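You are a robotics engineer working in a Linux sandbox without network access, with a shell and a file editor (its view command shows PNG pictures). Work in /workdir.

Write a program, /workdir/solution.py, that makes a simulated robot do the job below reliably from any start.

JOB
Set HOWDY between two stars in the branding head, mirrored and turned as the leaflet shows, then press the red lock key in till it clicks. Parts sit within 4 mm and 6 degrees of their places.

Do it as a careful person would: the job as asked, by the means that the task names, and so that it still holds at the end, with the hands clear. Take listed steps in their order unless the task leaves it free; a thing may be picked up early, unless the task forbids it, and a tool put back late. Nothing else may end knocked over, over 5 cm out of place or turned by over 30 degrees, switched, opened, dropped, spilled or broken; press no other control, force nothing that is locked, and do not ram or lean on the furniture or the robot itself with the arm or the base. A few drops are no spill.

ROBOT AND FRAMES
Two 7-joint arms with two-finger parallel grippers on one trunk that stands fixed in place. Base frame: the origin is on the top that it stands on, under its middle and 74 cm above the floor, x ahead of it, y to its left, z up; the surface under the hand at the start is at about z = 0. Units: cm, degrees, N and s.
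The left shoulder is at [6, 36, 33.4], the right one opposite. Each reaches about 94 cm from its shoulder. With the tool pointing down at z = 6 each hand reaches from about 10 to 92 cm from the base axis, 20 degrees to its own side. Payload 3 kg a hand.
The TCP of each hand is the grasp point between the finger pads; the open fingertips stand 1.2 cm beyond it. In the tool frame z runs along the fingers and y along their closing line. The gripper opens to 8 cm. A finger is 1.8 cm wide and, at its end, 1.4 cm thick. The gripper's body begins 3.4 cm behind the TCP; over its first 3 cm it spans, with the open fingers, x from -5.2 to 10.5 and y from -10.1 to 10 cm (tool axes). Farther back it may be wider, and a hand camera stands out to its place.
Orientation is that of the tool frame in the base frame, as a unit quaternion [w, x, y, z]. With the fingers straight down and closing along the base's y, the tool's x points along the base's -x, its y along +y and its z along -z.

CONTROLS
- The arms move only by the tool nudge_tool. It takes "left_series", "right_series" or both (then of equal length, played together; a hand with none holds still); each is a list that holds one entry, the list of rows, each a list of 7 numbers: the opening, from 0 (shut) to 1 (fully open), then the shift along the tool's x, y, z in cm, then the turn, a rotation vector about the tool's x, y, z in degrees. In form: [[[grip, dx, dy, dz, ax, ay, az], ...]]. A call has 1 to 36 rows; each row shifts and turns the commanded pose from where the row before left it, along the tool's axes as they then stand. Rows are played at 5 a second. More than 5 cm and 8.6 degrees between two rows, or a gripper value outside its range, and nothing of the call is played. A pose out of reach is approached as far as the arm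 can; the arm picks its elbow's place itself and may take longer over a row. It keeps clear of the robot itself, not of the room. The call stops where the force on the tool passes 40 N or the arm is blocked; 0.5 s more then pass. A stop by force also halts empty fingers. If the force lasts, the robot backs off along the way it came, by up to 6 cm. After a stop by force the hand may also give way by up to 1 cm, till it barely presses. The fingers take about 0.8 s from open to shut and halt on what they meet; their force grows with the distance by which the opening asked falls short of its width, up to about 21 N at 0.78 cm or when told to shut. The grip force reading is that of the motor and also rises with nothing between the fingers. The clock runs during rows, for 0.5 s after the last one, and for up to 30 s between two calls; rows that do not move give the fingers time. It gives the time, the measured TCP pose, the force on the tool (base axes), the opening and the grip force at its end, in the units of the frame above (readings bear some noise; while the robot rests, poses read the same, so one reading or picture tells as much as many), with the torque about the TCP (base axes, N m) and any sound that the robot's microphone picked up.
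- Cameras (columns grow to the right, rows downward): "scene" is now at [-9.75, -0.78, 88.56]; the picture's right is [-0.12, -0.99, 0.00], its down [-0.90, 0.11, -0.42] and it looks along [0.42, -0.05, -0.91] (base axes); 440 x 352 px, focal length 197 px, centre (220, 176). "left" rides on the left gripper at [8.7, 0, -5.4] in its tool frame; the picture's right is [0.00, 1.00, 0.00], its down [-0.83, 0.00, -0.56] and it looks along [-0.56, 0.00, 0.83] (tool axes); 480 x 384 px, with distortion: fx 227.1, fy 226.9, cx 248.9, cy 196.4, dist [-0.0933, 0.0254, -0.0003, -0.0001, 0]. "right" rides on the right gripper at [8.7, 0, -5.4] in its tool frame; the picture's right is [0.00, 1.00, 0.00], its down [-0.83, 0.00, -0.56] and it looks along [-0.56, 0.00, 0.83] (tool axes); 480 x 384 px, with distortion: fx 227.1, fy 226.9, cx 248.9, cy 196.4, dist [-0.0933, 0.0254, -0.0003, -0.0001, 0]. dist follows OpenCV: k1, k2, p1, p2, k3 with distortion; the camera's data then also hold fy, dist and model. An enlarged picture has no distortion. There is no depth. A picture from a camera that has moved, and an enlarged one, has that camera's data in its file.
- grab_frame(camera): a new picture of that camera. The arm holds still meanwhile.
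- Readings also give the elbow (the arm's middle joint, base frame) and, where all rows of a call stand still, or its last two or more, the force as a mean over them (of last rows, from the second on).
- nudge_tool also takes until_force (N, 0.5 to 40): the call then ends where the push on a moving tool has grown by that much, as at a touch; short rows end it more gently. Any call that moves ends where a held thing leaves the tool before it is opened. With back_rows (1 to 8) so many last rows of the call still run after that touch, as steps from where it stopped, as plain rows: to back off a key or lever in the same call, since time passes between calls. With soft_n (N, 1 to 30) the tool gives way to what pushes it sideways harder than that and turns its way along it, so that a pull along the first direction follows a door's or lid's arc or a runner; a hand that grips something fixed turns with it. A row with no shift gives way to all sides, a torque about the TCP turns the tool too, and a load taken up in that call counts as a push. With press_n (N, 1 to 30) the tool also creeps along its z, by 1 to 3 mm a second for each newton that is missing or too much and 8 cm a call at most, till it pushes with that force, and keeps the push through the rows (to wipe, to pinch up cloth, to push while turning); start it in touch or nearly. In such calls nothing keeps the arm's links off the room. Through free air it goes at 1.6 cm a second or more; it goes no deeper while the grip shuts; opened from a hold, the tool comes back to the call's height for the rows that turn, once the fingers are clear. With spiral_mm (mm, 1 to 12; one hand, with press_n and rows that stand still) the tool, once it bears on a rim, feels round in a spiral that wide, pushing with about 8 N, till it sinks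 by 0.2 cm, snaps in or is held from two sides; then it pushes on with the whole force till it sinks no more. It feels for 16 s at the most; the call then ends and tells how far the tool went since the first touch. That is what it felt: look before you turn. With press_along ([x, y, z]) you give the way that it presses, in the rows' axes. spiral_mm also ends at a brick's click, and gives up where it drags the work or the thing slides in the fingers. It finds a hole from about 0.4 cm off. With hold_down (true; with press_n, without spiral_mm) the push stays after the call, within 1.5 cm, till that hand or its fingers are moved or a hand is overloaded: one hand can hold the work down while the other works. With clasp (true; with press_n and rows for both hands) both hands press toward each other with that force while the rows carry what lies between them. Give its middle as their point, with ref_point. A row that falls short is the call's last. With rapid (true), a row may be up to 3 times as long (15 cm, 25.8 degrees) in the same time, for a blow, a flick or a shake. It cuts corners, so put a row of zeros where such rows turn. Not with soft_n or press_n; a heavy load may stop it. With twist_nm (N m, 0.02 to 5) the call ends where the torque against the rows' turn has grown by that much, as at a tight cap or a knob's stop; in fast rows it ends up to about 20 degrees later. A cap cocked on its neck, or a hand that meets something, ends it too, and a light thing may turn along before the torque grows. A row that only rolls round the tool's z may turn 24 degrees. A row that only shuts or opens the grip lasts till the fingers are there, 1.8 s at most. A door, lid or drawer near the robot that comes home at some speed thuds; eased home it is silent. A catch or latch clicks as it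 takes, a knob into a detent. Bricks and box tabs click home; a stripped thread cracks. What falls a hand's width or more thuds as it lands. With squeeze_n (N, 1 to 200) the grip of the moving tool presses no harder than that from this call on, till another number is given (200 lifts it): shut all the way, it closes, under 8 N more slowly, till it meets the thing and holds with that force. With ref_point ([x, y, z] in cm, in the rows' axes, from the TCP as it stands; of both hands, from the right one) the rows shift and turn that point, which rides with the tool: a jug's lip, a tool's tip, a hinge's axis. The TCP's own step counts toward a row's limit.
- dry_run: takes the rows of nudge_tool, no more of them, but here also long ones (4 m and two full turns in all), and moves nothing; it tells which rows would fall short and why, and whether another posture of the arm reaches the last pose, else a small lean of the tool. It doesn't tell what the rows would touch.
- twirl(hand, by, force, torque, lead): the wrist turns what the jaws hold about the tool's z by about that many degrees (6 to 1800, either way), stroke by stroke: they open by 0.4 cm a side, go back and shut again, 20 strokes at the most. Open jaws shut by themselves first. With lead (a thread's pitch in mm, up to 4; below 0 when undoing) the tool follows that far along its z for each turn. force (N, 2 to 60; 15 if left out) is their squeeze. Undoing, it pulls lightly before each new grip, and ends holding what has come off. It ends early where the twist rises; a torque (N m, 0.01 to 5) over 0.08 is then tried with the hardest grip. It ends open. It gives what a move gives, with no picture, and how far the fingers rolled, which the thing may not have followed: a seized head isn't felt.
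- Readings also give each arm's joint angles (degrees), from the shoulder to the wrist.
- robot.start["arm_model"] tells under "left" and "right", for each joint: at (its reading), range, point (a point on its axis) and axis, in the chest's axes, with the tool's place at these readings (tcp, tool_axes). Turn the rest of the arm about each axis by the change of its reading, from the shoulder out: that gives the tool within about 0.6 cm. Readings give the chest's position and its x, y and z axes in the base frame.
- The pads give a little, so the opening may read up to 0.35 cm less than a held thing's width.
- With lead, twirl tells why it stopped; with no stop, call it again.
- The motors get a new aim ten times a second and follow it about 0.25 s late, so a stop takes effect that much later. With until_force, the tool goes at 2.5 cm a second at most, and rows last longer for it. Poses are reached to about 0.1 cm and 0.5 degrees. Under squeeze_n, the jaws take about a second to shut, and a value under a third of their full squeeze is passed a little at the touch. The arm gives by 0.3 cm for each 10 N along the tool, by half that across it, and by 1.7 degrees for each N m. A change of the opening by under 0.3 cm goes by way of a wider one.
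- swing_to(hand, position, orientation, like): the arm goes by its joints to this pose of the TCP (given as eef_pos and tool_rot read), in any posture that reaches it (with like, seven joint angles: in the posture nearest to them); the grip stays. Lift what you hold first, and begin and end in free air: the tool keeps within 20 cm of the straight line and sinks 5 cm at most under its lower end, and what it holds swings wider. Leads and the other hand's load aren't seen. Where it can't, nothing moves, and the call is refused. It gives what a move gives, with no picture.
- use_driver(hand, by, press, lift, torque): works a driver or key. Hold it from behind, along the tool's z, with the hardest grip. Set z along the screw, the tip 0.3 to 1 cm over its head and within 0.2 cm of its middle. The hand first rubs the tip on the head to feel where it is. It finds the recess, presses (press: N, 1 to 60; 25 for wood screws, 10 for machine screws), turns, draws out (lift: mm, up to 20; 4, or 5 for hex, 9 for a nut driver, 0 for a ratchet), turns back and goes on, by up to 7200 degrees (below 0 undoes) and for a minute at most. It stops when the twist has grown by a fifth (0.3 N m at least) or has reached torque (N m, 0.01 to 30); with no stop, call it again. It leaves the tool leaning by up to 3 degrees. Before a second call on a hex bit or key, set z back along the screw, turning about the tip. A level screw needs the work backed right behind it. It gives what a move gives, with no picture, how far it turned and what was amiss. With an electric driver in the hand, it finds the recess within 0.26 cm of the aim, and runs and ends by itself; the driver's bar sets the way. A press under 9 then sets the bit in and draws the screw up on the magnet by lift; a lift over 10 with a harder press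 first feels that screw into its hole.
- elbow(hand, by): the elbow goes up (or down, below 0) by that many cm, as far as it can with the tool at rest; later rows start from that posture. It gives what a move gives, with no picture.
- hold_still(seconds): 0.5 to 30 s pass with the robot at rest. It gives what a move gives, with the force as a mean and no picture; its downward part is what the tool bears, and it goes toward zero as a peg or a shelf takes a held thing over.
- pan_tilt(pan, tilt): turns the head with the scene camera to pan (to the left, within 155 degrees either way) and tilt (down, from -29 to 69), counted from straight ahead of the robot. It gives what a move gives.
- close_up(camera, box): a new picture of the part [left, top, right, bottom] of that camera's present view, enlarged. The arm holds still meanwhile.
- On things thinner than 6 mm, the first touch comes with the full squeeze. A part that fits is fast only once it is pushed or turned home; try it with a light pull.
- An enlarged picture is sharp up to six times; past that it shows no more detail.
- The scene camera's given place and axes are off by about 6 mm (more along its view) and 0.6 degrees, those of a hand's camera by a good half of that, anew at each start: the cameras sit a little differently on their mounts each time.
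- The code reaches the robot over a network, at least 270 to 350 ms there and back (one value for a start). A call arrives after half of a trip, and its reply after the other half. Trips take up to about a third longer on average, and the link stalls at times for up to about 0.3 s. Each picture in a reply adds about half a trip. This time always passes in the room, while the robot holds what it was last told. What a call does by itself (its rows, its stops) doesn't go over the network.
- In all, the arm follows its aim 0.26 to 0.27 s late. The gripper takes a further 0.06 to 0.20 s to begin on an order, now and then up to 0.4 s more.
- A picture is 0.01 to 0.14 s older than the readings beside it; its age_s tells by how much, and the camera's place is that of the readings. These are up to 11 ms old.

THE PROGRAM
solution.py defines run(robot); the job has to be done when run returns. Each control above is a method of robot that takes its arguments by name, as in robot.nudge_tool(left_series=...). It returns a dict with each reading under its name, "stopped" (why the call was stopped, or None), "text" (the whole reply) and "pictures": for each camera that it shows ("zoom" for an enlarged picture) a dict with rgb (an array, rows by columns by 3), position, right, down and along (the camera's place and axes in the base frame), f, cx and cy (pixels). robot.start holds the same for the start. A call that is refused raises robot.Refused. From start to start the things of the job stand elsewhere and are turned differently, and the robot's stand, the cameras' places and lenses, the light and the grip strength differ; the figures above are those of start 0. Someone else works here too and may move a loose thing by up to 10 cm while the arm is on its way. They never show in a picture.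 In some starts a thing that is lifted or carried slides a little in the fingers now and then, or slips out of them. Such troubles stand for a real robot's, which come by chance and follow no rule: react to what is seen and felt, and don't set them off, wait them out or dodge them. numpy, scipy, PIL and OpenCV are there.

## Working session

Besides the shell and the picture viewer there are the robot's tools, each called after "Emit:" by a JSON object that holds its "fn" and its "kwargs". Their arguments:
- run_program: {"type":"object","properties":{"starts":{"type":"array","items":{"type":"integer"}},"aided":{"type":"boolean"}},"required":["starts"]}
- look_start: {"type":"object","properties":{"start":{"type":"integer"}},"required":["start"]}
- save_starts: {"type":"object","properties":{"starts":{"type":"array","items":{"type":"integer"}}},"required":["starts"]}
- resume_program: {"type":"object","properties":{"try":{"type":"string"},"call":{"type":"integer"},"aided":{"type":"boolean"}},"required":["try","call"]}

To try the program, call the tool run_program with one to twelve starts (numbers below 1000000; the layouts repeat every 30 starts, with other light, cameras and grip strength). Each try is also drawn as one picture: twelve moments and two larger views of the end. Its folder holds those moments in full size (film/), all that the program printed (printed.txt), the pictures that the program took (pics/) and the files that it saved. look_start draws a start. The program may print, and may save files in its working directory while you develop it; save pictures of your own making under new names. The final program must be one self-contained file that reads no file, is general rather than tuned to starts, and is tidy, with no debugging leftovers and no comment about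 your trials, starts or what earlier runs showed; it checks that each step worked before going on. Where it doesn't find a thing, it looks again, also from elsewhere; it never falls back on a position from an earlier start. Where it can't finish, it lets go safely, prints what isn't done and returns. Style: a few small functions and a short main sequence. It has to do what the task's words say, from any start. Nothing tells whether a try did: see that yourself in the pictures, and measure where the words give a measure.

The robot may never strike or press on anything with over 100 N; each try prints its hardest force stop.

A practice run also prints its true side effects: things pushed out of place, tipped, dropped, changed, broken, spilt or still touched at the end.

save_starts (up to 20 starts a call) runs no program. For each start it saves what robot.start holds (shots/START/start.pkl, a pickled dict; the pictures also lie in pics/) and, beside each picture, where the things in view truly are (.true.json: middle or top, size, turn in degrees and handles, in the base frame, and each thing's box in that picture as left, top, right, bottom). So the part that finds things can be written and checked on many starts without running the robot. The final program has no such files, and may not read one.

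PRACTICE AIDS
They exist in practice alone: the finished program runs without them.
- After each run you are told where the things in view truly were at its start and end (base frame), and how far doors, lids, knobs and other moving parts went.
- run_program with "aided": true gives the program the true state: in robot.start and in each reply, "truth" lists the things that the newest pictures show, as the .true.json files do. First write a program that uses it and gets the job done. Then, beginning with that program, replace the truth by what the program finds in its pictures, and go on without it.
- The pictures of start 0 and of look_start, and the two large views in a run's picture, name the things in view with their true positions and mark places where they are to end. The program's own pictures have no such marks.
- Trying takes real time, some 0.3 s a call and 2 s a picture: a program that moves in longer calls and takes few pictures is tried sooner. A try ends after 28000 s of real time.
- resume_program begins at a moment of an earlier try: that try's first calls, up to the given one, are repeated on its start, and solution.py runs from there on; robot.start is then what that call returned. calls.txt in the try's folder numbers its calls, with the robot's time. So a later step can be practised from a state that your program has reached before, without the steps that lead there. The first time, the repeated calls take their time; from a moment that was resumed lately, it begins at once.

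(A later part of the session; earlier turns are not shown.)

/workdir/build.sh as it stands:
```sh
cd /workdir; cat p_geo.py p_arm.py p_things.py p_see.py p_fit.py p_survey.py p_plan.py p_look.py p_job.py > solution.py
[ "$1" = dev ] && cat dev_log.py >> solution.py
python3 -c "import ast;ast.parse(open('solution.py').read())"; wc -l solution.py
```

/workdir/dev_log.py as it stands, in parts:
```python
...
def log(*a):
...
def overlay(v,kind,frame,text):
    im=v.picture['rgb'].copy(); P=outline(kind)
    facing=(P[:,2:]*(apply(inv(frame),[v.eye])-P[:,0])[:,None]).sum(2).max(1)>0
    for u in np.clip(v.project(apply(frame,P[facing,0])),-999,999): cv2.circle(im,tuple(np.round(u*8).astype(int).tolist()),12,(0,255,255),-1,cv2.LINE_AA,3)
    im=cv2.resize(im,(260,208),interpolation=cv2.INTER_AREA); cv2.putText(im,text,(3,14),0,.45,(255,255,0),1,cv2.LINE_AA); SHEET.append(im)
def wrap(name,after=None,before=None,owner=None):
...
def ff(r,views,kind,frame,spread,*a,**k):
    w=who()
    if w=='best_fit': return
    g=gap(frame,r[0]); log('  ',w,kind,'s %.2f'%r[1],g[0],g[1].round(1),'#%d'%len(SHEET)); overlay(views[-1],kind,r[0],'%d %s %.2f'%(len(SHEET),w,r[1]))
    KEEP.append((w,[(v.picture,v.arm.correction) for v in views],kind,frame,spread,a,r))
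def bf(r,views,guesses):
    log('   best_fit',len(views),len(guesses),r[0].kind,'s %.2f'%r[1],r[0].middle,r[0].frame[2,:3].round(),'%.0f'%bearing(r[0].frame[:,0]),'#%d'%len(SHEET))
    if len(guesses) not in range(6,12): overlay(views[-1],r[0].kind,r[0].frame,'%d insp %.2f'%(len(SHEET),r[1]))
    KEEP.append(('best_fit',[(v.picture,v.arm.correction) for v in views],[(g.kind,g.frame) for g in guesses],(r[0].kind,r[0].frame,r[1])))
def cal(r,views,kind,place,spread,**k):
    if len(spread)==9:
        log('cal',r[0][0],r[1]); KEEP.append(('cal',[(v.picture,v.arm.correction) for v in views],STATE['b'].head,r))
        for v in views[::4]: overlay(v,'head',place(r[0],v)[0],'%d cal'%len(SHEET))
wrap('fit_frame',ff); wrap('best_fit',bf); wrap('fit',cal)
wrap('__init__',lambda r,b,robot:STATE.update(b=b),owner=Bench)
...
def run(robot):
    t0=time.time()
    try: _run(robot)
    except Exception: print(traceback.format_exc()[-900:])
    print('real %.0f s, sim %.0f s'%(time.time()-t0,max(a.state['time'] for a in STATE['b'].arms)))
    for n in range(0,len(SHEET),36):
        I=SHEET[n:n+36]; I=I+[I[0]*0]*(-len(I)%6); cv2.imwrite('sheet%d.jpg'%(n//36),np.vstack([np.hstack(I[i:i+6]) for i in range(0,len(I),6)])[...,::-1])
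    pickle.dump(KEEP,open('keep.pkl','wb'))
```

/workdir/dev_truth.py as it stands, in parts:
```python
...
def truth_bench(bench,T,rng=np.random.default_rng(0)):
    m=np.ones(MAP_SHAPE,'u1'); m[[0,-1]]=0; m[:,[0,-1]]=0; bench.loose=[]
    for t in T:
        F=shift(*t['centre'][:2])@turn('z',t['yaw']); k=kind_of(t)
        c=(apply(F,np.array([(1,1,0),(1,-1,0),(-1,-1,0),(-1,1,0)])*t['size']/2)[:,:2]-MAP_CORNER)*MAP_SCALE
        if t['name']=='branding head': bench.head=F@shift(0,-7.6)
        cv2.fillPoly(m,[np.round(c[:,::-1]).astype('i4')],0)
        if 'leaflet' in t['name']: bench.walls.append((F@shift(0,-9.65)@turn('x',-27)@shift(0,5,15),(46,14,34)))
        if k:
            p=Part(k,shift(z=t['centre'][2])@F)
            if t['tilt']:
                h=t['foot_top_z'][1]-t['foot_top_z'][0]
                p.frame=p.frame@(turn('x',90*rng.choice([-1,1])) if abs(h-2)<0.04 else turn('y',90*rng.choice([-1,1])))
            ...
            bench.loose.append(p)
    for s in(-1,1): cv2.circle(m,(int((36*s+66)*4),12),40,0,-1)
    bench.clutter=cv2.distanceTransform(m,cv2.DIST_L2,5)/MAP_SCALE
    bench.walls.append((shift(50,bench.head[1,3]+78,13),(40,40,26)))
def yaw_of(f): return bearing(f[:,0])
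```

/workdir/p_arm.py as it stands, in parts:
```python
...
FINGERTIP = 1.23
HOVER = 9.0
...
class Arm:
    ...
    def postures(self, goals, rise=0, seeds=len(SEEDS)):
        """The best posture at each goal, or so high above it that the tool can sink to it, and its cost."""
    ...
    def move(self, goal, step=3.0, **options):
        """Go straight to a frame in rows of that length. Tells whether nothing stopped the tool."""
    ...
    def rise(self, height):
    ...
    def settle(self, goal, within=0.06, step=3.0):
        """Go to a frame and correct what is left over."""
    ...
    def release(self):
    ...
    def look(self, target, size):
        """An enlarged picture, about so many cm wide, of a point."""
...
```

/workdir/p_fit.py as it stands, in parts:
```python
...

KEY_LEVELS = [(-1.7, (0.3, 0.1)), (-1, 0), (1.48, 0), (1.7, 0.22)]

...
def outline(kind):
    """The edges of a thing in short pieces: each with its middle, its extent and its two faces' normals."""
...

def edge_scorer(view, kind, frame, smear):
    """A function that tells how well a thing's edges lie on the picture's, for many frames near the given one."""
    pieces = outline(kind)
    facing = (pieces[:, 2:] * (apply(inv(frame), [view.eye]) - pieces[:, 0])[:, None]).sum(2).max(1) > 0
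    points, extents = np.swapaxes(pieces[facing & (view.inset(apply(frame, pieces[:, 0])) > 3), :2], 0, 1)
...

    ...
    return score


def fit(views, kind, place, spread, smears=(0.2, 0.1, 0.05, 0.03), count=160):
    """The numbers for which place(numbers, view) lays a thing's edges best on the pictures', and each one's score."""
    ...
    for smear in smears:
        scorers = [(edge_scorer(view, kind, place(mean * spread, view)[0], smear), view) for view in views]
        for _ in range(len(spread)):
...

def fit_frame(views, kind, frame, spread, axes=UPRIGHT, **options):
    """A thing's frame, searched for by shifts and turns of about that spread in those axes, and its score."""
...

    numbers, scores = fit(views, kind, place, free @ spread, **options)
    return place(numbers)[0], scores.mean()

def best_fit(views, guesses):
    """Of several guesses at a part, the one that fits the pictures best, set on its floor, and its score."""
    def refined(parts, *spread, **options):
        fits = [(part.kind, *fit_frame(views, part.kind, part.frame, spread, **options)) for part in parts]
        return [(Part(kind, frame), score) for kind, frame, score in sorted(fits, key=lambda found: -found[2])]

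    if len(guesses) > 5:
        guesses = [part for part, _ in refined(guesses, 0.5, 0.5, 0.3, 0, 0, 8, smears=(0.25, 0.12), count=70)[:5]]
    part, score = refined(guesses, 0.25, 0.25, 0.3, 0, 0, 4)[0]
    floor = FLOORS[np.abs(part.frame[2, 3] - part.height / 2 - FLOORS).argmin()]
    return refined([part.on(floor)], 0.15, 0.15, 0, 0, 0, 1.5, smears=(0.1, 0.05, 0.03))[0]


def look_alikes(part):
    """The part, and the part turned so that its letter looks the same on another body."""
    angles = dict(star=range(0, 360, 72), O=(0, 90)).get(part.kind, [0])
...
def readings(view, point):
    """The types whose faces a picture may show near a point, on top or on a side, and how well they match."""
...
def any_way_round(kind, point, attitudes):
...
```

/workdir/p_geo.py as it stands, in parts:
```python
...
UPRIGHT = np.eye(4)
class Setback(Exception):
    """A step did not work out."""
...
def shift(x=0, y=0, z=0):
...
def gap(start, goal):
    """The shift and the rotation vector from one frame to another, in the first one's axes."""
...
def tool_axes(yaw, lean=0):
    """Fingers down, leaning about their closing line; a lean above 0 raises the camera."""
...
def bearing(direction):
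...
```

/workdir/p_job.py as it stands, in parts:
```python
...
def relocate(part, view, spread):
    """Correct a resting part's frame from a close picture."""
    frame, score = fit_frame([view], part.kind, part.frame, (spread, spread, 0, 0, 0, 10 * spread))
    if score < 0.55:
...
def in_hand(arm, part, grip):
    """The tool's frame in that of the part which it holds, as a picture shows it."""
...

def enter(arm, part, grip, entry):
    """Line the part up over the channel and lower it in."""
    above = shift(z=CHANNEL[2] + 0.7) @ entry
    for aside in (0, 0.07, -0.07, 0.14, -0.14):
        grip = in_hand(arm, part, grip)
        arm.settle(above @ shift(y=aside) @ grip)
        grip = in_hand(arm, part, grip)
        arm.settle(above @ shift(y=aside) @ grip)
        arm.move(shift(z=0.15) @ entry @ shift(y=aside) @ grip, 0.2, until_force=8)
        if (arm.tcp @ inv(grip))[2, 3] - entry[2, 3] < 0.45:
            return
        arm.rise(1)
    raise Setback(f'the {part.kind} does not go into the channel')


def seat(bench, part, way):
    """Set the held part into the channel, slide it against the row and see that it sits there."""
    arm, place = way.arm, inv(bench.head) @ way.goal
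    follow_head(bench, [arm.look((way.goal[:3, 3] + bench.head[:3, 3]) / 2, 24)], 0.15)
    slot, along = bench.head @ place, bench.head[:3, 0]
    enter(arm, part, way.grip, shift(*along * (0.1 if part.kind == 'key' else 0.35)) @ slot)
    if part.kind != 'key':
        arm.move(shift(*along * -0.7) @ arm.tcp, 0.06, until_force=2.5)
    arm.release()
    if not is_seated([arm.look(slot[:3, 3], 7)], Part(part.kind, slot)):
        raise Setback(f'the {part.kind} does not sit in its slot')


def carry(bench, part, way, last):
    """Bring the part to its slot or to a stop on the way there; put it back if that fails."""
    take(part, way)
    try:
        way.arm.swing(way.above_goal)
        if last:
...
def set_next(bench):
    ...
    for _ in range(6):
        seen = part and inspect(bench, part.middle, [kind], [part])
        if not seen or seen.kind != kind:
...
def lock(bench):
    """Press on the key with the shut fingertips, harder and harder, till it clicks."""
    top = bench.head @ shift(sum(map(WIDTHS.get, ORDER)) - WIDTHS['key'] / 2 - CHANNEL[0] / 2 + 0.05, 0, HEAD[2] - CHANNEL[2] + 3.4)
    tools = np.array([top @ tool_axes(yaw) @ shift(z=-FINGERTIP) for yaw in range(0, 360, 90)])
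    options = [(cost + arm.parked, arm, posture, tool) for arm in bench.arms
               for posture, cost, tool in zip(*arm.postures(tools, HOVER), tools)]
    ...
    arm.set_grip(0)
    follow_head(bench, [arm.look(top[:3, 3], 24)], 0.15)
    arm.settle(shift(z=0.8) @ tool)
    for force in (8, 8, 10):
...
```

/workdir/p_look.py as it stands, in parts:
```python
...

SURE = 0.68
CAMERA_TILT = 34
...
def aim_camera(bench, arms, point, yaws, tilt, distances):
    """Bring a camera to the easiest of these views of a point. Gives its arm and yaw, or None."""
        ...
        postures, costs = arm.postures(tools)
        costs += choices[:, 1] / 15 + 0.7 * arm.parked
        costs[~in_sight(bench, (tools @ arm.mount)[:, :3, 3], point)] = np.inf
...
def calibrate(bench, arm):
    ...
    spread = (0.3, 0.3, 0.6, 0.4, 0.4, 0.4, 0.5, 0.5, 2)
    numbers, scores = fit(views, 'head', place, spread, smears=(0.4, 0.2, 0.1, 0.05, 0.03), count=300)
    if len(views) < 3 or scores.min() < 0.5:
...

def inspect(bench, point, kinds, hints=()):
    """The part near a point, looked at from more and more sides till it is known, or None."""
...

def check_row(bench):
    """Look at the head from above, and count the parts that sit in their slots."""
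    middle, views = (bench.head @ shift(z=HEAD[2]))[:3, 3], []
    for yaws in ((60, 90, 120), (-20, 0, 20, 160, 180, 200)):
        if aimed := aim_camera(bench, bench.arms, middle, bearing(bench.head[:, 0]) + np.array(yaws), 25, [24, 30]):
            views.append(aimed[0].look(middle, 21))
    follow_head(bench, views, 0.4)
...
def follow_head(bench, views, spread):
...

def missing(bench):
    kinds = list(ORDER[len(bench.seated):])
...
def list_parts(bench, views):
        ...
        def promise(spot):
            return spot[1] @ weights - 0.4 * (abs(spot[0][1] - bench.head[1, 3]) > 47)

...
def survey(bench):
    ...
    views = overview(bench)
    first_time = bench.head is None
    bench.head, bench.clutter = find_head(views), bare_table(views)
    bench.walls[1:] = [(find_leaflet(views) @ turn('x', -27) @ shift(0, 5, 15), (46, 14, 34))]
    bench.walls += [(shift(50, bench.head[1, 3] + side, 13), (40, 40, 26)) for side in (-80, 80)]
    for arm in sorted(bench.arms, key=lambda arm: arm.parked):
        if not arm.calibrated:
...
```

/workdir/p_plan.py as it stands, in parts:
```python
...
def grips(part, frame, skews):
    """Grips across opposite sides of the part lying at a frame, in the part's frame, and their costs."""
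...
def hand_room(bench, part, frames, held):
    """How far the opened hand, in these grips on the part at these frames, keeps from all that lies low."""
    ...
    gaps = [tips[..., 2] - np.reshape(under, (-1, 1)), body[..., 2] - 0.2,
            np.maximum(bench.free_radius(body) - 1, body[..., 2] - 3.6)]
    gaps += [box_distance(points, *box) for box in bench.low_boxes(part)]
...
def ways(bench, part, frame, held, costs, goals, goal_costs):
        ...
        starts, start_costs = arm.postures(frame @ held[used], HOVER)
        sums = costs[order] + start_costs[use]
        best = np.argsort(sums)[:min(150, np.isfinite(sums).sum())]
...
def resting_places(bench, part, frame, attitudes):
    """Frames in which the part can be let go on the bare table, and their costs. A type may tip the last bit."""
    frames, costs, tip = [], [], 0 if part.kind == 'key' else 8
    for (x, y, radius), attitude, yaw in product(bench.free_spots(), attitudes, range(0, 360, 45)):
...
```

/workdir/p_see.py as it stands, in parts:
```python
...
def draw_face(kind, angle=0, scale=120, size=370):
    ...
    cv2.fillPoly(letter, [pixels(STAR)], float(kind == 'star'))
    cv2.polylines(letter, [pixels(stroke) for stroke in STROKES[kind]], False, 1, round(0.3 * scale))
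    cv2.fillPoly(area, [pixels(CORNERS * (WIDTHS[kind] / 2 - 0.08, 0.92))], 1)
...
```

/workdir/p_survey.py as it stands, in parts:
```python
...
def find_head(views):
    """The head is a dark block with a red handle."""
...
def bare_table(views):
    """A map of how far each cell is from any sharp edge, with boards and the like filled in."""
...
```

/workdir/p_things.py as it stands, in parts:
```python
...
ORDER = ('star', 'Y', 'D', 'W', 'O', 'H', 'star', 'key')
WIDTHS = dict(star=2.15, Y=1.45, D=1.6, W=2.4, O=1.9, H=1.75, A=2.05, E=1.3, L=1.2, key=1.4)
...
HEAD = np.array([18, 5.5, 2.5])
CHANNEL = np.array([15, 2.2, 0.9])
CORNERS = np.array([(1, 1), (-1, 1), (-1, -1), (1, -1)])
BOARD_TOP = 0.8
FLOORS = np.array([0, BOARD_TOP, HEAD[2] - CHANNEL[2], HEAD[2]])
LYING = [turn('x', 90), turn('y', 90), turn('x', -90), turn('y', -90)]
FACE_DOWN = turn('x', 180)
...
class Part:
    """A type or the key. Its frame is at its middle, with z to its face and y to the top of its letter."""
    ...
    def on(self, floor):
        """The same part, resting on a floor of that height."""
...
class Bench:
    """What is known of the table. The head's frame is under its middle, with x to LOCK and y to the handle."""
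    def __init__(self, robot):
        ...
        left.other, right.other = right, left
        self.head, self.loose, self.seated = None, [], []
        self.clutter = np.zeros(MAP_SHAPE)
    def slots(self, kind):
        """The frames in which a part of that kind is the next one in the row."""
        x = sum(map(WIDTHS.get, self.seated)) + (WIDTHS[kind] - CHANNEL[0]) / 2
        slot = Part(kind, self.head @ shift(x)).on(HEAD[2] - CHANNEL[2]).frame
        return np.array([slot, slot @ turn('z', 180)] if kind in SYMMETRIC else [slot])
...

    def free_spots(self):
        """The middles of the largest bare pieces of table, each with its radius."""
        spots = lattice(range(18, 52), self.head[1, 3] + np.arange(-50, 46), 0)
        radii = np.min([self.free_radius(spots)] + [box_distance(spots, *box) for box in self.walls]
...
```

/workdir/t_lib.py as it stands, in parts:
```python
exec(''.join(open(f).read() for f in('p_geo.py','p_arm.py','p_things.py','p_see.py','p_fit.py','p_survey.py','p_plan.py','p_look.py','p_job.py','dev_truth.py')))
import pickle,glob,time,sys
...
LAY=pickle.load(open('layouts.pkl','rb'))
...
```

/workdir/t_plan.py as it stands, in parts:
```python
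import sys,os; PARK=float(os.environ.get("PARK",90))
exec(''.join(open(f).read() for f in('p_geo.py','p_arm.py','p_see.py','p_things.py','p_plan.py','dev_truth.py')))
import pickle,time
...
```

View /workdir/pics/a.png

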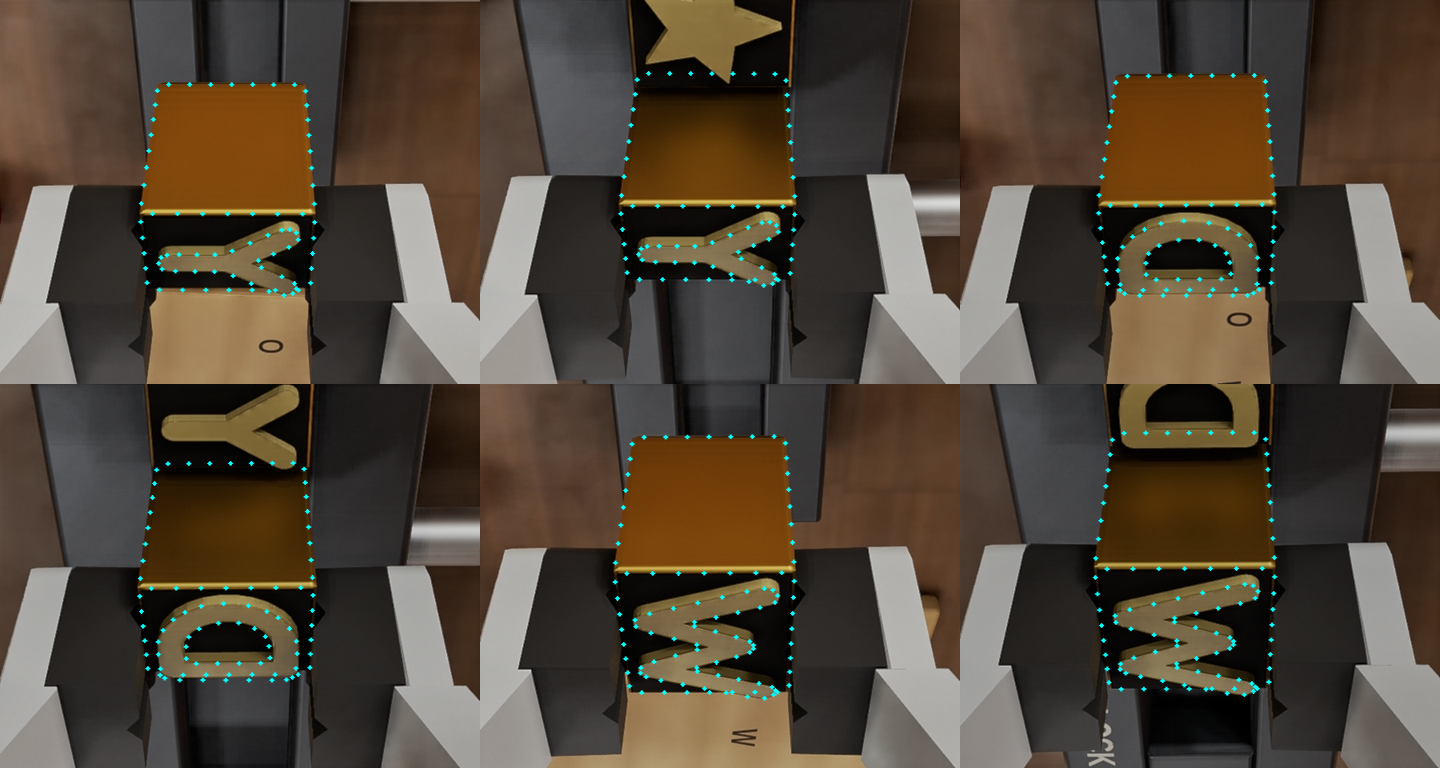

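```bash
cd /workdir && python3 - <<'E'
def sub(f,a,b):
    s=open(f).read(); assert a in s,(f,a); open(f,'w').write(s.replace(a,b))
sub('p_see.py',"round(0.3 * scale)","round(0.31 * scale)")
s=open('p_fit.py').read()
s=s.replace("""def edge_scorer(view, kind, frame, smear):""","def edge_scorer(view, pieces, frame, smear):").replace("    pieces = outline(kind)\n    facing","    facing")
s=s.replace("def fit(views, kind, place","def fit(views, pieces, place").replace("edge_scorer(view, kind, place","edge_scorer(view, pieces, place")
s=s.replace("def fit_frame(views, kind, frame","def fit_frame(views, pieces, frame").replace("fit(views, kind, place, free","fit(views, pieces, place, free")
a=s.index("def best_fit"); b=s.index("def look_alikes")
s=s[:a]+'''def best_fit(views, guesses):
    """Of several guesses at a part, the one that fits the pictures best, set on its floor, and its score."""
    def refined(parts, *spread, seen=views, **options):
        fits = [(part.kind, *fit_frame(seen, outline(part.kind), part.frame, spread, **options)) for part in parts]
        return [(Part(kind, frame), score) for kind, frame, score in sorted(fits, key=lambda found: -found[2])]

    if len(guesses) > 12:
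        guesses = [part for part, _ in refined(guesses, 0.5, 0.5, 0.3, 0, 0, 8, smears=(0.25, 0.12), count=70)[:6]]
    part, _ = refined(guesses, 0.3, 0.3, 0.3, 0, 0, 4)[0]
    floor = FLOORS[np.abs(part.middle[2] - part.height / 2 - FLOORS).argmin()]
    part, _ = refined([part.on(floor)], 0.15, 0.15, 0, 0, 0, 1.5, smears=FINE)[0]
    return part, np.mean([refined([part], 0.05, 0.05, 0, 0, 0, 0, seen=[view], smears=FINE)[0][1] for view in views])


'''+s[b:]
s=s.replace("KEY_LEVELS =","FINE = (0.1, 0.05, 0.03)\nKEY_LEVELS =").replace("smears=(0.2, 0.1, 0.05, 0.03), count=160","smears=(0.2, *FINE), count=160")
open('p_fit.py','w').write(s)
s=open('p_look.py').read()
s=s.replace("fit(views, 'head', place, spread, smears=(0.4, 0.2, 0.1, 0.05, 0.03)","fit(views, outline('head'), place, spread, smears=(0.4, 0.2, *FINE)")
s=s.replace("0.7 * arm.parked","1.5 * arm.parked").replace("SURE = 0.68","SURE = 0.7")
a=s.index("def inspect"); b=s.index("def missing")
s=s[:a]+'''def walk_round(bench, point):
    """Slanting close pictures of a point from one side after the other."""
    yaws = np.arange(0, 360, 30)
    while len(yaws) and (aimed := aim_camera(bench, bench.arms, point, yaws, 40, (20, 28, 40, 55))):
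        arm, yaw = aimed
        yaws = yaws[np.abs((yaws - yaw + 180) % 360 - 180) > 50]
        yield arm.look(point, 8)


def guesses_at(views, point, kinds, hint):
    """Lists of guesses at what the pictures show at a point, the likeliest list first."""
    if hint:
        yield look_alikes(hint)
    if 'key' in kinds:
        yield any_way_round('key', point, [UPRIGHT, FACE_DOWN, *LYING[:2]])
    else:
        read = sorted((found for view in views for found in readings(view, point)), key=lambda found: -found[1])
        yield look_alikes(best_fit(views, [part for part, _ in read[:8]])[0])


def inspect(bench, point, kinds, hint=None):
    """The part near a point, or None. One whose face shows from no side is taken for one of these kinds."""
    views = []
    for view in walk_round(bench, point):
        views.append(view)
        for guesses in guesses_at(views, point, kinds, hint) if len(views) > 1 else []:
            part, score = best_fit(views, guesses)
            if score > SURE:
                return part
    hidden = [part for kind in set(kinds) for part in any_way_round(kind, point, [FACE_DOWN, *LYING[:2]])]
    part, score = best_fit(views, hidden) if len(views) > 1 else (None, 0)
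    return part if score > SURE else None


def is_seated(views, kind, slot):
    """Whether the pictures show the top of such a part in that slot."""
    pieces = outline(kind)
    frame, score = fit_frame(views, pieces[pieces[:, 0, 2] > 0.9], slot, (0.15, 0.1, 0.15, 0, 0, 2))
    way, twist = gap(slot, frame)
    return score > 0.5 and norm(way[:2]) < 0.35 and abs(way[2]) < 0.5 and norm(twist) < 5


def head_in(views, head, spread):
    """The head's frame as the pictures show it near the given one."""
    head, score = fit_frame(views, outline('head'), head, (spread, spread, 0, 0, 0, 4 * spread))
    if score < 0.45:
        raise Setback('the head is not where it was')
    return head


def check_row(bench):
    """Look at the head from two sides, and count the parts that sit in their slots."""
    middle, views = (bench.head @ shift(z=HEAD[2]))[:3, 3], []
    for yaws in ((60, 90, 120), (-20, 0, 20, 160, 180, 200)):
        if aimed := aim_camera(bench, bench.arms, middle, bearing(bench.head[:, 0]) + np.array(yaws), 20, [26, 32]):
            views.append(aimed[0].look(middle, 21))
    bench.head, bench.seated = head_in(views, bench.head, 0.4), []
    for kind in ORDER:
        if not is_seated(views, kind, bench.slots(kind)[0]):
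            break
        bench.seated.append(kind)


'''+s[b:]
open('p_look.py','w').write(s)
sub('p_things.py','''        x = sum(map(WIDTHS.get, self.seated)) + (WIDTHS[kind] - CHANNEL[0]) / 2
''','''        x = KEY_PLACE if kind == 'key' else sum(map(WIDTHS.get, self.seated)) + (WIDTHS[kind] - CHANNEL[0]) / 2
''')
sub('p_things.py',"BOARD_TOP = 0.8\n","KEY_PLACE = 6.72\nBOARD_TOP = 0.8\n")
sub('p_plan.py',"sums = costs[order] + start_costs[use]","sums = costs[order] + start_costs[use] + 0.4 * arm.parked")
s=open('p_job.py').read()
s=s.replace("fit_frame([view], part.kind,","fit_frame([view], outline(part.kind),").replace("fit_frame(views, part.kind,","fit_frame(views, outline(part.kind),")
a=s.index("def enter"); b=s.index("def carry")
s=s[:a]+'''def enter(arm, part, grip, entry):
    """Line the part up over the channel and lower it in."""
    for aside in (0, 0.07, -0.07, 0.14, -0.14):
        for _ in range(2):
            grip = in_hand(arm, part, grip)
            arm.settle(entry @ shift(0, aside, 2.8) @ grip)
        arm.move(entry @ shift(0, aside, 0.15) @ grip, 0.2, until_force=8)
        if (arm.tcp @ inv(grip))[2, 3] - entry[2, 3] < 0.45:
            return
        arm.rise(2)
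    raise Setback(f'the {part.kind} does not go into the channel')


def seen_from_above(bench, arm, frame):
    """A frame that belongs to the head, as the camera of the hand above it shows it."""
    under = (arm.tcp @ arm.mount)[:3, 3] * (1, 1, 0) + (0, 0, HEAD[2])
    view = arm.look(0.4 * under + 0.6 * frame[:3, 3], 19)
    return head_in([view], bench.head, 0.1) @ inv(bench.head) @ frame


def seat(bench, part, way):
    """Set the held part into the channel, slide it against the row and see that it sits there."""
    arm, slot = way.arm, seen_from_above(bench, way.arm, way.goal)
    spare = bench.head[:3, 0] * 0.6 * (part.kind != 'key')
    enter(arm, part, way.grip, shift(*spare) @ slot)
    if spare.any():
        arm.move(shift(*-1.7 * spare) @ arm.tcp, 0.06, until_force=2.5)
    arm.release()
    if not is_seated([arm.look(slot[:3, 3], 7)], part.kind, slot):
        raise Setback(f'the {part.kind} does not sit in its slot')


'''+s[b:]
s=s.replace("[kind], [part])","[kind], part)")
a=s.index("    top = bench.head"); b=s.index("    options = [(cost + arm")
s=s[:a]+'''    check_row(bench)
    if len(bench.seated) < len(ORDER):
        raise Setback('the row is not complete')
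    top = bench.slots('key')[0] @ shift(z=1.7)
    tools = np.array([top @ tool_axes(yaw) @ shift(z=-FINGERTIP) for yaw in range(0, 360, 90)])
'''+s[b:]
s=s.replace("    follow_head(bench, [arm.look(top[:3, 3], 24)], 0.15)\n","    tool = seen_from_above(bench, arm, tool)\n")
open('p_job.py','w').write(s)
s=open('dev_log.py').read()
s=s.replace("P=outline(kind)","P=outline(kind) if isinstance(kind,str) else kind").replace("log('  ',w,kind,'s","log('  ',w,'s")
s=s.replace("if len(guesses) not in range(6,12): overlay","overlay")
s=s.replace("wrap('fit_frame',ff)","wrap('fit_frame',ff)").replace("def cal(r,views,kind,","def cal(r,views,_,")
s=s.replace("    pickle.dump(KEEP,open('keep.pkl','wb'))","""    for k in KEEP:
        for pic,_ in k[1]:
            if isinstance(pic['rgb'],np.ndarray) and pic['rgb'].ndim==3: pic['rgb']=cv2.imencode('.jpg',pic['rgb'],[1,95])[1]
    pickle.dump(KEEP,open('keep.pkl','wb'))""")
open('dev_log.py','w').write(s)
sub('dev_truth.py',"bench.walls.append((shift(50,bench.head[1,3]+78,13),(40,40,26)))","bench.walls+=[(shift(50,bench.head[1,3]+s,13),(40,40,26)) for s in(-80,80)]")
E
cat t_plan.py
```

```text
import sys,os; PARK=float(os.environ.get("PARK",90))
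exec(''.join(open(f).read() for f in('p_geo.py','p_arm.py','p_see.py','p_things.py','p_plan.py','dev_truth.py')))
import pickle,time
class R: pass
L=pickle.load(open('layouts.pkl','rb'))
for k in (map(int,sys.argv[1:]) if sys.argv[1:] else range(30)):
    r=R(); r.start=pickle.load(open(f'shots/{k}/start.pkl','rb')); b=Bench(r); truth_bench(b,L[k]); t0=time.time(); out=[]
    for kind in ORDER:
        p=next(p for p in b.loose if p.kind==kind); o=kind+('*' if p.frame[2,2]<.5 else '')+':'
        for i in range(4):
            try: w,n=next_carry(b,p)
            except Setback: w=None
            if not w: o+='FAIL(%.0f,%.0f)'%tuple(p.frame[:2,3]); break
            lean=np.degrees(np.arcsin((p.frame@w.grip)[2,0]))
            o+='%s%s%.1f%s%s '%('~' if np.abs(w.grip[:3,1]).max()<.99 else '',w.arm.name[0],w.cost,'' if abs(lean)<1 else '/%d'%round(lean),'!' if max(abs(w.above_start[4]),abs(w.above_goal[4]))>100 else '')
            p.frame=w.goal
            if n==1: break
        b.loose.remove(p); b.seated.append(kind); out.append(o)
    print(k,'%.0fs'%(time.time()-t0),''.join(out),flush=True)
```

```bash
cd /workdir && sed -i "s/'p_geo.py','p_arm.py','p_see.py','p_things.py'/'p_geo.py','p_arm.py','p_things.py','p_see.py'/; s/p.frame=w.goal/p.frame=settled(p,w.goal)/" t_plan.py && export OMP_NUM_THREADS=1 OPENBLAS_NUM_THREADS=1 && (python3 t_plan.py $(seq 0 14) > /tmp/p1.txt & python3 t_plan.py $(seq 15 29) > /tmp/p2.txt; wait); cat /tmp/p1.txt /tmp/p2.txt | cut -c1-200; sh build.sh dev
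```

```text
0 3s star:r1.3 Y:l2.0 D:r1.2 W:l1.6 O:l1.7/12 H:r1.7 star:l1.4 key:l1.7/12 
1 9s star:r2.2 Y:l1.9 D:r2.8/25 W:l2.1 O*:l1.0 l2.6/-32 l2.5 H:l1.1 star:r1.5 key:l2.0 
2 13s star:r2.8/25 Y:l1.9/-12 l2.0 D:r2.9/12 W:l2.0 l1.8/-12 O:r1.6/12 H:l1.6 star:l1.3 key:l1.3 
3 28s star:l2.3/-12 r1.2 Y:l0.9 r2.1 D:l6.6/12! W:r2.0/12 O:r2.1 H:r1.5 star:l4.2/50 r1.1 key:l1.4 
4 16s star*:r1.0 r3.5/50! r1.6 Y:l2.6 D:r2.1/12 W*:r2.3/-32 r2.2/12 O:l2.3/12 H:l1.3 star:l2.3 key:l1.7 
5 14s star:l1.2 Y:l1.8/12 D:l2.5/-12 l1.4 W:l0.5 l1.4/12 O:r1.5/12 H:r1.1 star:l1.9/12 key:l1.1 
6 3s star:l0.9 Y:l2.7 D:r1.8 W:l1.6 O:l1.5/12 H:r2.8/25 star:r3.2/-12 key:l1.2 
7 9s star:r1.6 Y:l1.9 D:l1.7 W:l2.0/-12 O:r1.5/25 r3.1/12 H:l1.9 star:l1.5 key:l1.0 
8 36s star:l1.3 Y:l1.7/-12 r1.5 D:r0.9 r1.2 W*:l0.5 l3.7/-32! l2.8/25 O*:r0.5 l2.7/-32 l2.1/12 H:l1.0 star:r1.0 r1.0 key:l1.6 
9 19s star:r1.0 Y:l2.3 D:r2.5/50 r1.9 W:l2.3 O*:l0.6 l3.8/50 l2.0/12 H:l1.1 star:l2.2/-12 l1.2 key:l1.5 
10 14s star:r1.8 Y*:l0.9 r3.0/50 r1.8 D:r2.0 W:l2.3/-12 O:l2.3/12 H:r1.3 r2.4/12 star:l1.5 key:l1.6 
11 7s star:r0.9 Y:l2.1 D:r1.8 W:l2.1 O:l1.7/12 H:l0.5 l1.1 star:l2.6/12 key:l1.1 
12 15s star:l2.2/25 Y:l3.1 D:r2.1/38 l2.2 W:r1.9/12 O:r2.2 H:l3.9! l1.8/12 star:r1.1 key:l1.0 
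13 8s star:l2.6/12 Y:r2.1/12 D:r1.2 W:l2.3 O:l2.1/12 H:r2.6/12 star:r1.2 key*:l0.6 l3.9/50 l1.1 
14 24s star:l1.8/12 Y:l1.6 D*:r1.3 r3.4/-32 r2.7/12 W:r1.4/12 O:r1.9 H:r2.0/38 r1.3 star:l1.5 key*:FAIL(30,-12)
15 21s star:FAIL(20,39)Y:r2.2 D*:l0.6 l2.2/50 r2.6/25 W:r2.3 O:l2.2/12 H:r1.8 star:r1.7/12 key:l1.0 
16 19s star:~l8.1/50 l2.4/12 Y:r1.7 D:r1.6 W:r1.7/12 O:r1.7 H:r1.2 star:r1.4 key:l1.2 
17 13s star:r1.4 Y:r1.5 D:r2.7/-12 W*:r1.7/-32 r1.2/12 O:l2.8/12 H:r1.5 star*:l1.7/25 l2.5/50 r1.1 key:l1.6 
18 3s star:r0.9 Y:r1.6 D:l2.5/-12 W:l2.9/12 O:l1.8 H:r2.0 star:r2.4/25 key:l1.4 
19 3s star:r1.8/12 Y:r2.2 D:r2.6 W:r1.7/12 O:l1.6/12 H:r1.6 star:l1.7/12 key:l0.9 
20 4s star:l2.4/-12 Y:l1.8 D:r1.4 W:l2.1 O:l2.1/12 H:l1.4 star:r2.1/12 key:l1.9/12 
21 12s star:r1.0 Y:r1.6 D:r1.8 W:r1.8/12 O:r2.3 H:r2.5 star:r2.3/-12 key*:l0.6 l4.0/-38 l1.4 
22 21s star:l1.9/12 Y:l2.2 D:r1.7 W*:l0.5 r2.9/44 l3.1/25 O:r0.5 r1.8 H:r2.3/-25 r1.1 star:l1.3 key:l1.3 
23 24s star:l1.2 Y:r1.8 D*:r1.6 r4.0/-32 r2.2/12 W:l2.8/-12 O:l3.1/25 H*:r2.6/12 r4.0/50 l1.3 star:r1.1 key:l1.2 
24 12s star:l1.8 Y:r1.4 D:l1.4 W*:l0.5 l3.8/-32! r2.1/-12 O:r2.3/-12 H:l1.1 star:r1.6 key:l1.4 
25 9s star:l1.4 Y:l2.1 D*:r0.9 r3.7/-32 r2.1 W:l1.6/-12 O:l1.8 H:l1.4 star:l2.0/-12 key:l1.7/-12 
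26 13s star:r1.7 Y:r1.5 D*:l0.9 l2.7/-32 l3.1 W:r1.7/12 O:l1.6/12 H:r2.6/44 l1.5 star:r1.1 key:l1.2 
27 20s star:FAIL(21,39)Y:r2.0 D:r1.4 W:l2.7/12 O:r1.7 H:l1.9 star:l1.1 key:l1.0 
28 9s star*:r0.7 r1.6/-32 r2.5/25 Y:l2.8 D:r1.6 W:r1.3/12 O:l1.7/12 H:r1.1 star*:l3.5/-32 l3.4/25 key:l2.0/12 
29 3s star:r1.0 Y:r1.5 D:r1.8 W:l2.3 O:l1.6/12 H:l1.5 star:l1.1 key:l1.3 
1273 solution.py
```

```bash
cd /workdir && cat > /tmp/a.py <<'E'
import sys; sys.path.insert(0,'/workdir')
from t_lib import *
for k,kind in((15,'star'),(27,'star'),(16,'star'),(3,'D')):
    r=NS(start=pickle.load(open(f'shots/{k}/start.pkl','rb'))); b=Bench(r); truth_bench(b,LAY[k])
    p=min([p for p in b.loose if p.kind==kind],key=lambda p:min(norm(p.middle[:2]-(6,s)) for s in(36,-36)))
    print(k,p.middle,'yaw',yaw_of(p.frame)%90,'near',[(q.kind,*(q.middle-p.middle)[:2].round(1).tolist()) for q in b.loose if 0<norm(q.middle-p.middle)<9])
    yaws=np.arange(0,360,15)
    for lean in(-38,-25,0,25,38,50,56):
        T=np.array([shift(*p.middle[:2],1.25+.9*abs(np.sin(np.radians(lean))))@tool_axes(y,lean)@shift(z=-1.23) for y in yaws])
        room=hand_room(b,p,p.frame,inv(p.frame)@T)
        print('%3d'%lean,' | '.join(''.join('.' if np.isinf(c) else ('%d'%min(c,9) if g>.12 else 'x') for c,g in zip(a.postures(T,HOVER)[1],room)) for a in b.arms))
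a=b.arms[0]; print(a.chain.low,a.chain.high)
E
python3 /tmp/a.py
```

```text
15 [19.6 38.7  1.2] yaw 53.0 near []
-38 ........................ | .........xxxx...........
-25 ........................ | .........xx.............
  0 ........................ | ........................
 25 ........................ | ........................
 38 ........................ | .....................xx.
 50 xxxx...................x | ....................xxxx
 56 xxxxx3................xx | ....................xxxx
27 [21.2 38.8  2. ] yaw 76.0 near [('L', 3.1, -4.9)]
-38 ........................ | ........xxxx............
-25 ........................ | .........xx.............
  0 ........................ | ........................
 25 ........................ | ........................
 38 ........................ | ....................xxxx
 50 xxxxx................xxx | ....................xxxx
 56 xxxxx................xxx | ....................xxxx
16 [15.2 43.9  1.2] yaw 6.0 near []
-38 ........................ | ........................
-25 ........................ | ........................
  0 ........................ | ........................
 25 ........................ | ........................
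 38 ........................ | ........................
 50 ...333.................. | ........................
 56 .111123................. | ......................x.
3 [21.8 42.3  1.2] yaw 2.0 near [('L', 8.6, -1.8)]
-38 ........................ | ........xxx.............
-25 ........................ | ........................
  0 ........................ | ........................
 25 ........................ | ........................
 38 ........................ | ......................x.
 50 xxxxxx................xx | ....................xxx.
 56 xxxxxxx..............xxx | ....................xxx.
[-164.  -99. -164.    6. -164.  -33. -209.] [164.  99. 164. 174. 164. 179. 119.]
```

```bash
cd /workdir && python3 - <<'E'
import pickle,numpy as np
L=pickle.load(open('layouts.pkl','rb'))
for t in L[15]:
    if 'type' not in t['name'] or 'board' in t['name']: print(t)
for k in range(30):
    h=[t for t in L[k] if t['name']=='branding head'][0]; hy=h['centre'][1]-7.6*np.cos(np.radians(h['yaw']))
    l=[t for t in L[k] if 'leaflet' in t['name']][0]
    o=[t for t in L[k] if 'bead' in t['name'] and t['size'][0]>8]
    P=[t['centre'][1]-hy for t in L[k] if t['name'].endswith('type') or 'key' in t['name']]
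    B=[t['centre'][1]-hy for t in L[k] if t['name']=='type board']
    print(k,'hy %.1f'%hy,'leaf %.1f'%(l['centre'][1]-hy),[(t['centre'][0],round(t['centre'][1]-hy,1)) for t in o],'parts %.0f %.0f'%(min(P),max(P)),np.round(B),end=' ; ' if k%2==0 else '\n')
E
```

```text
{'name': 'branding head', 'centre': [39.1, 10.5, 1.4], 'size': [18.0, 20.8, 2.7], 'yaw': -95.0, 'tilt': 0, 'foot_top_z': [0.0, 2.7]}
{'name': 'red round bead', 'centre': [37.0, 61.2, 1.9], 'size': [2.0, 2.0, 1.8], 'yaw': -90.0, 'tilt': 0, 'foot_top_z': [1.0, 2.8]}
{'name': 'gold wheel bead', 'centre': [31.0, 58.5, 1.5], 'size': [1.8, 1.8, 1.0], 'yaw': -90.0, 'tilt': 0, 'foot_top_z': [1.0, 2.0]}
{'name': 'orange barrel bead', 'centre': [31.0, 64.0, 2.0], 'size': [1.7, 1.7, 2.0], 'yaw': -90.0, 'tilt': 0, 'foot_top_z': [1.0, 3.0]}
{'name': 'bead board', 'centre': [34.0, 64.0, 0.8], 'size': [17.0, 12.0, 1.6], 'yaw': -90.0, 'tilt': 0, 'foot_top_z': [0.0, 1.6]}
{'name': 'type board', 'centre': [34.0, 30.5, 0.4], 'size': [17.0, 15.0, 0.8], 'yaw': -90.0, 'tilt': 0, 'foot_top_z': [0.0, 0.8]}
{'name': 'sample hat pin', 'centre': [51.5, 75.5, 11.5], 'size': [11.0, 6.0, 23.0], 'yaw': -90.0, 'tilt': 0, 'foot_top_z': [0.0, 23.0]}
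{'name': 'howdy hat brand leaflet', 'centre': [64.1, 9.8, 13.3], 'size': [42.0, 19.3, 26.5], 'yaw': -89.0, 'tilt': 0, 'foot_top_z': [0.0, 26.5]}
{'name': 'lock key', 'centre': [37.3, -16.7, 2.5], 'size': [1.4, 2.0, 3.4], 'yaw': -40.0, 'tilt': 0, 'foot_top_z': [0.8, 4.2]}
{'name': 'type board', 'centre': [38.7, -17.8, 0.4], 'size': [17.0, 15.0, 0.8], 'yaw': -105.0, 'tilt': 0, 'foot_top_z': [0.0, 0.8]}
0 hy -2.0 leaf 5.4 [(34.0, np.float64(56.0))] parts -19 26 [ 22. -24.] ; 1 hy -1.3 leaf -3.2 [(34.0, np.float64(55.3))] parts -37 26 [-27.  21.]
2 hy -16.2 leaf 18.6 [(34.0, np.float64(65.2))] parts -25 41 [ 35. -13.] ; 3 hy 15.2 leaf 7.9 [(34.0, np.float64(58.8))] parts -28 33 [ 25. -24.]
4 hy -13.5 leaf 3.6 [(34.0, np.float64(57.5))] parts -32 35 [ 23. -21.] ; 5 hy 0.6 leaf -2.4 [(34.0, np.float64(53.4))] parts -37 25 [ 20. -28.]
6 hy -1.2 leaf -0.4 [(34.0, np.float64(55.2))] parts -20 34 [ 26. -20.] ; 7 hy -13.1 leaf 1.6 [(34.0, np.float64(57.1))] parts -36 38 [ 24. -21.]
8 hy 0.6 leaf 1.9 [(34.0, np.float64(63.4))] parts -23 34 [ 29. -17.] ; 9 hy -0.4 leaf -1.5 [(34.0, np.float64(54.4))] parts -33 26 [ 21. -29.]
10 hy -12.0 leaf -11.7 [(34.0, np.float64(56.0)), (34.0, np.float64(96.0))] parts -30 36 [ 20. -22.] ; 11 hy 2.9 leaf 1.1 [(34.0, np.float64(56.1))] parts -32 28 [ 23. -25.]
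12 hy 5.8 leaf 0.8 [(34.0, np.float64(58.2))] parts -33 39 [ 25. -20.] ; 13 hy 6.5 leaf -1.0 [(34.0, np.float64(57.5))] parts -35 29 [ 24. -24.]
14 hy 0.5 leaf -0.3 [(34.0, np.float64(53.5))] parts -21 26 [ 20. -25.] ; 15 hy 11.2 leaf -1.4 [(34.0, np.float64(52.8))] parts -34 28 [ 19. -29.]
16 hy 8.0 leaf -12.4 [(34.0, np.float64(56.0))] parts -23 36 [ 22. -23.] ; 17 hy 5.5 leaf -4.9 [(34.0, np.float64(58.5))] parts -31 40 [ 28. -23.]
18 hy -4.1 leaf 0.6 [(34.0, np.float64(58.1))] parts -29 30 [ 22. -21.] ; 19 hy 9.2 leaf -6.5 [(34.0, np.float64(54.8))] parts -39 29 [ 24. -22.]
20 hy -6.2 leaf 3.2 [(34.0, np.float64(55.2))] parts -31 28 [ 23. -27.] ; 21 hy 10.1 leaf -8.5 [(34.0, np.float64(53.9))] parts -36 26 [ 20. -25.]
22 hy -1.2 leaf -0.7 [(34.0, np.float64(55.2))] parts -26 27 [ 22. -22.] ; 23 hy -4.4 leaf -7.3 [(34.0, np.float64(53.4))] parts -37 34 [ 23. -29.]
24 hy 3.5 leaf 4.6 [(34.0, np.float64(55.5))] parts -32 27 [ 21. -26.] ; 25 hy -12.0 leaf -4.8 [(34.0, np.float64(56.0)), (34.0, np.float64(96.0))] parts -27 31 [ 26. -22.]
26 hy 9.5 leaf -13.6 [(34.0, np.float64(54.5))] parts -26 29 [ 23. -23.] ; 27 hy 10.6 leaf 5.0 [(34.0, np.float64(53.4))] parts -40 28 [ 23. -22.]
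28 hy 3.0 leaf 6.5 [(34.0, np.float64(56.0))] parts -33 27 [ 21. -24.] ; 29 hy -3.8 leaf -1.0 [(34.0, np.float64(57.8))] parts -21 31 [ 25. -23.]
```

```bash
cd /workdir && python3 - <<'E'
def sub(f,a,b):
    s=open(f).read(); assert a in s,(f,a); open(f,'w').write(s.replace(a,b))
sub('p_plan.py',"body[..., 2] - 3.6)]","body[..., 2] - bench.clutter_height(body))]")
sub('p_things.py','''    def free_spots(self):''','''    def clutter_height(self, points):
        """On the job's own ground lie only its flat boards; beside it, other work may stand higher."""
        return np.where(np.abs(points[..., 1] - self.centre_line) < 43, BOARD_TOP + 0.3, 3.3)

    def free_spots(self):''')
sub('p_things.py',"self.head, self.loose, self.seated = None, [], []","self.head, self.centre_line, self.loose, self.seated = None, None, [], []")
sub('p_things.py',"self.head[1, 3] + np.arange(-50, 46)","self.centre_line + np.arange(-50, 46)")
sub('dev_truth.py',"    for s in(-1,1): cv2.circle","    bench.centre_line=bench.head[1,3]\n    for s in(-1,1): cv2.circle")
sub('p_look.py',"""    first_time = bench.head is None
    bench.head, bench.clutter = find_head(views), bare_table(views)
""","""    first_time = bench.head is None
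    bench.head, bench.clutter = find_head(views), bare_table(views)
    if first_time:
        bench.centre_line = bench.head[1, 3]
""")
sub('p_look.py',"shift(50, bench.head[1, 3] + side, 13)","shift(50, bench.centre_line + side, 13)")
sub('p_look.py',"abs(spot[0][1] - bench.head[1, 3]) > 47","abs(spot[0][1] - bench.centre_line) > 45")
E
export OMP_NUM_THREADS=1 OPENBLAS_NUM_THREADS=1; (python3 t_plan.py 3 14 15 8 & python3 t_plan.py 16 27 4 12 24; wait) | cut -c1-200
cat > /tmp/a.py <<'E'
import sys; sys.path.insert(0,'/workdir')
from t_lib import *
k=14
r=NS(start=pickle.load(open(f'shots/{k}/start.pkl','rb'))); b=Bench(r); truth_bench(b,LAY[k])
p=[p for p in b.loose if p.kind=='key'][0]; b.loose=[q for q in b.loose if q.kind in('key','A','E','L')]; b.seated=list(ORDER[:7])
held,c=grips(p,p.frame,[0]); room=hand_room(b,p,p.frame,held); print(len(held),(room>.12).sum(), b.free_spots())
goals,gc=resting_places(b,p,p.frame,[UPRIGHT])
for h,cc,g in zip(held,c,room):
    if h[2,2]<-.55: print(h[:3,3],'%.2f %.2f %.2f'%(h[2,2],cc,g),hand_room(b,p,goals,np.tile(h,(len(goals),1,1))).max().round(2))
E
python3 /tmp/a.py | head -30
```

```text
16 31s star:~l7.7/50 l2.3/12 Y:r1.7 D:r1.6 W:r1.7/12 O:r1.7 H:r1.2 star:r1.4 key:l1.2 
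3 38s star:l2.4/25 r1.4 Y:l0.9 r2.0 D:~r4.5/38 r1.4 W:r2.0/12 O:r2.1 H:r1.5 star:l4.3/50 l2.2/12 key:l1.4 
27 12s star:r2.2/44 l2.6/25 Y:r2.0 D:r1.4 W:l2.7/12 O:r1.9 H:l1.9 star:l1.1 key:l1.0 
4 5s star*:l3.9/50 l1.1 Y:l2.6 D:r2.1/12 W*:r2.3/-32 r2.2/12 O:l2.3/12 H:l1.3 star:l2.3 key:l1.7 
12 18s star:l2.2/25 Y:l3.1 D:r2.2/25 r1.2 W:r1.9/12 O:r2.2 H:l3.6/-32 l1.8 star:r1.1 key:l1.0 
14 31s star:l1.8/12 Y:l1.6 D*:r1.2 r2.5/50 l1.2 W:r1.4/12 O:r2.1/-12 H:r2.0/38 r1.3 star:l1.5 key*:FAIL(30,-12)
24 4s star:l1.8 Y:r1.4 D:l1.4 W*:r2.0/-32 l2.6/-12 O:r2.3/-12 H:l1.1 star:r1.6 key:l1.4 
15 12s star:r2.8/-25 Y:r2.2 D*:l0.6 l2.2/-32 r2.6/25 W:r2.3 O:l2.2/12 H:r1.8 star:r1.7/12 key:l1.0 
8 34s star:l1.3 Y:l1.7/-12 r1.5 D:r0.9 r1.2 W*:l0.5 l3.3/-32 l2.8/25 O*:l3.1/44 r1.8 H:l1.0 star:r1.0 r1.3 key:l1.6 
212 54 [(np.float64(48.0), np.float64(-45.5), np.float64(13.75)), (np.float64(27.0), np.float64(-46.5), np.float64(13.341664064126334)), (np.float64(37.0), np.float64(-46.5), np.float64(13.0)), (np.float64(50.0), np.float64(39.5), np.float64(11.587597846984863)), (np.float64(51.0), np.float64(-35.5), np.float64(9.99224853515625)), (np.float64(24.0), np.float64(37.5), np.float64(8.787598609924316)), (np.float64(18.0), np.float64(15.499999999999998), np.float64(8.5)), (np.float64(18.0), np.float64(-10.500000000000002), np.float64(8.0))]
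[-1.17 -0.    0.76] -0.62 1.39 0.35 -2.22
[-0.72 -0.    0.76] -0.62 1.11 -0.10 -2.22
[-0.72 -0.    1.66] -0.62 1.58 -0.10 -1.32
[-1.17  0.   -0.14] -0.62 1.62 0.35 -3.12
[-0.72  0.   -0.14] -0.62 1.31 -0.10 -3.12
[-1.16 -0.    0.85] -0.69 1.57 0.35 -1.14
[-0.71 -0.    0.85] -0.69 1.21 -0.10 -1.14
[-0.71 -0.    1.75] -0.69 1.72 -0.10 -0.24
[-1.16  0.   -0.05] -0.69 1.80 0.35 -2.04
[-0.71  0.   -0.05] -0.69 1.41 -0.10 -2.04
[-1.13 -0.    0.94] -0.77 1.63 -0.39 -0.02
[-0.68 -0.    0.94] -0.77 1.37 -0.84 -0.02
[-0.68 -0.    1.84] -0.77 1.86 -0.84 0.88
[-1.13 -0.    0.04] -0.77 1.86 -0.39 -0.92
[-0.68 -0.    0.04] -0.77 1.55 -0.84 -0.92
[-1.17 -0.    0.76] -0.62 1.39 -1.00 0.9
[-0.72 -0.    0.76] -0.62 1.11 -1.00 0.9
[-1.17  0.   -0.14] -0.62 1.62 -1.00 -0.0
[-0.72  0.   -0.14] -0.62 1.31 -1.00 -0.0
[-0.72 -0.    1.66] -0.62 1.58 -1.00 1.8
```

```bash
cd /workdir && sed -i "s/0 if part.kind == 'key' else 8/4 if part.kind == 'key' else 8/; s/A type may tip the last bit/It may tip the last bit/" p_plan.py && export OMP_NUM_THREADS=1 OPENBLAS_NUM_THREADS=1; (python3 t_plan.py 14 & python3 t_plan.py 13 21; wait) | cut -c1-200; sh build.sh dev
cat > rep.sh <<'E'
# usage: sh rep.sh 017
for d in runs/$1*; do echo "== $d"; grep -E 'SETBACK|HEARD|swing off|cal ' $d/log.txt | cut -c1-150; grep PLAN $d/log.txt | awk '{printf "%s:%s%s/%s%s ", $3, substr($4,1,1), $6, $(NF-0)*0, ($8=="True"?"":"+")}' | sed 's#/0##g'; echo
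python3 - $d/log.txt <<'P'
import sys,re
S={};slide=[];dz=[]
for l in open(sys.argv[1]):
    m=re.search(r'(\w+) s (-?[\d.]+) \[',l)
    if m and 'best_fit' not in l: S.setdefault(m[1],[]).append(float(m[2]))
    m=re.search(r"step (0.06|0.2) left \[(.*?)\]",l)
    if m:
        v=[float(x) for x in m[2].split()]
        if m[1]=='0.06': slide.append(round(1.02-(v[0]**2+v[1]**2)**.5,2))
        elif "8}" in l: dz.append(-v[2])
print({k:sorted(v)[:2] for k,v in S.items()},'slide',slide,'dz',dz)
P
done
E
```

```text
13 8s star:l2.6/12 Y:r2.1/12 D:r1.2 W:l2.3 O:l2.1/12 H:r2.6/12 star:r1.2 key*:l0.5 l2.3/-32 r1.9 
21 9s star:r1.0 Y:r1.6 D:r1.8 W:r1.8/12 O:r2.3 H:r2.2/-12 star:r2.3/-12 key*:l0.5 l3.2/50! r1.9/25 
14 19s star:l1.8/12 Y:l1.6 D*:r1.2 r2.5/50 l1.2 W:r1.4/12 O:r2.1/-12 H:r2.0/38 r1.3 star:l1.5 key*:l1.0 l2.9/-32 l1.4/12 
1279 solution.py
```

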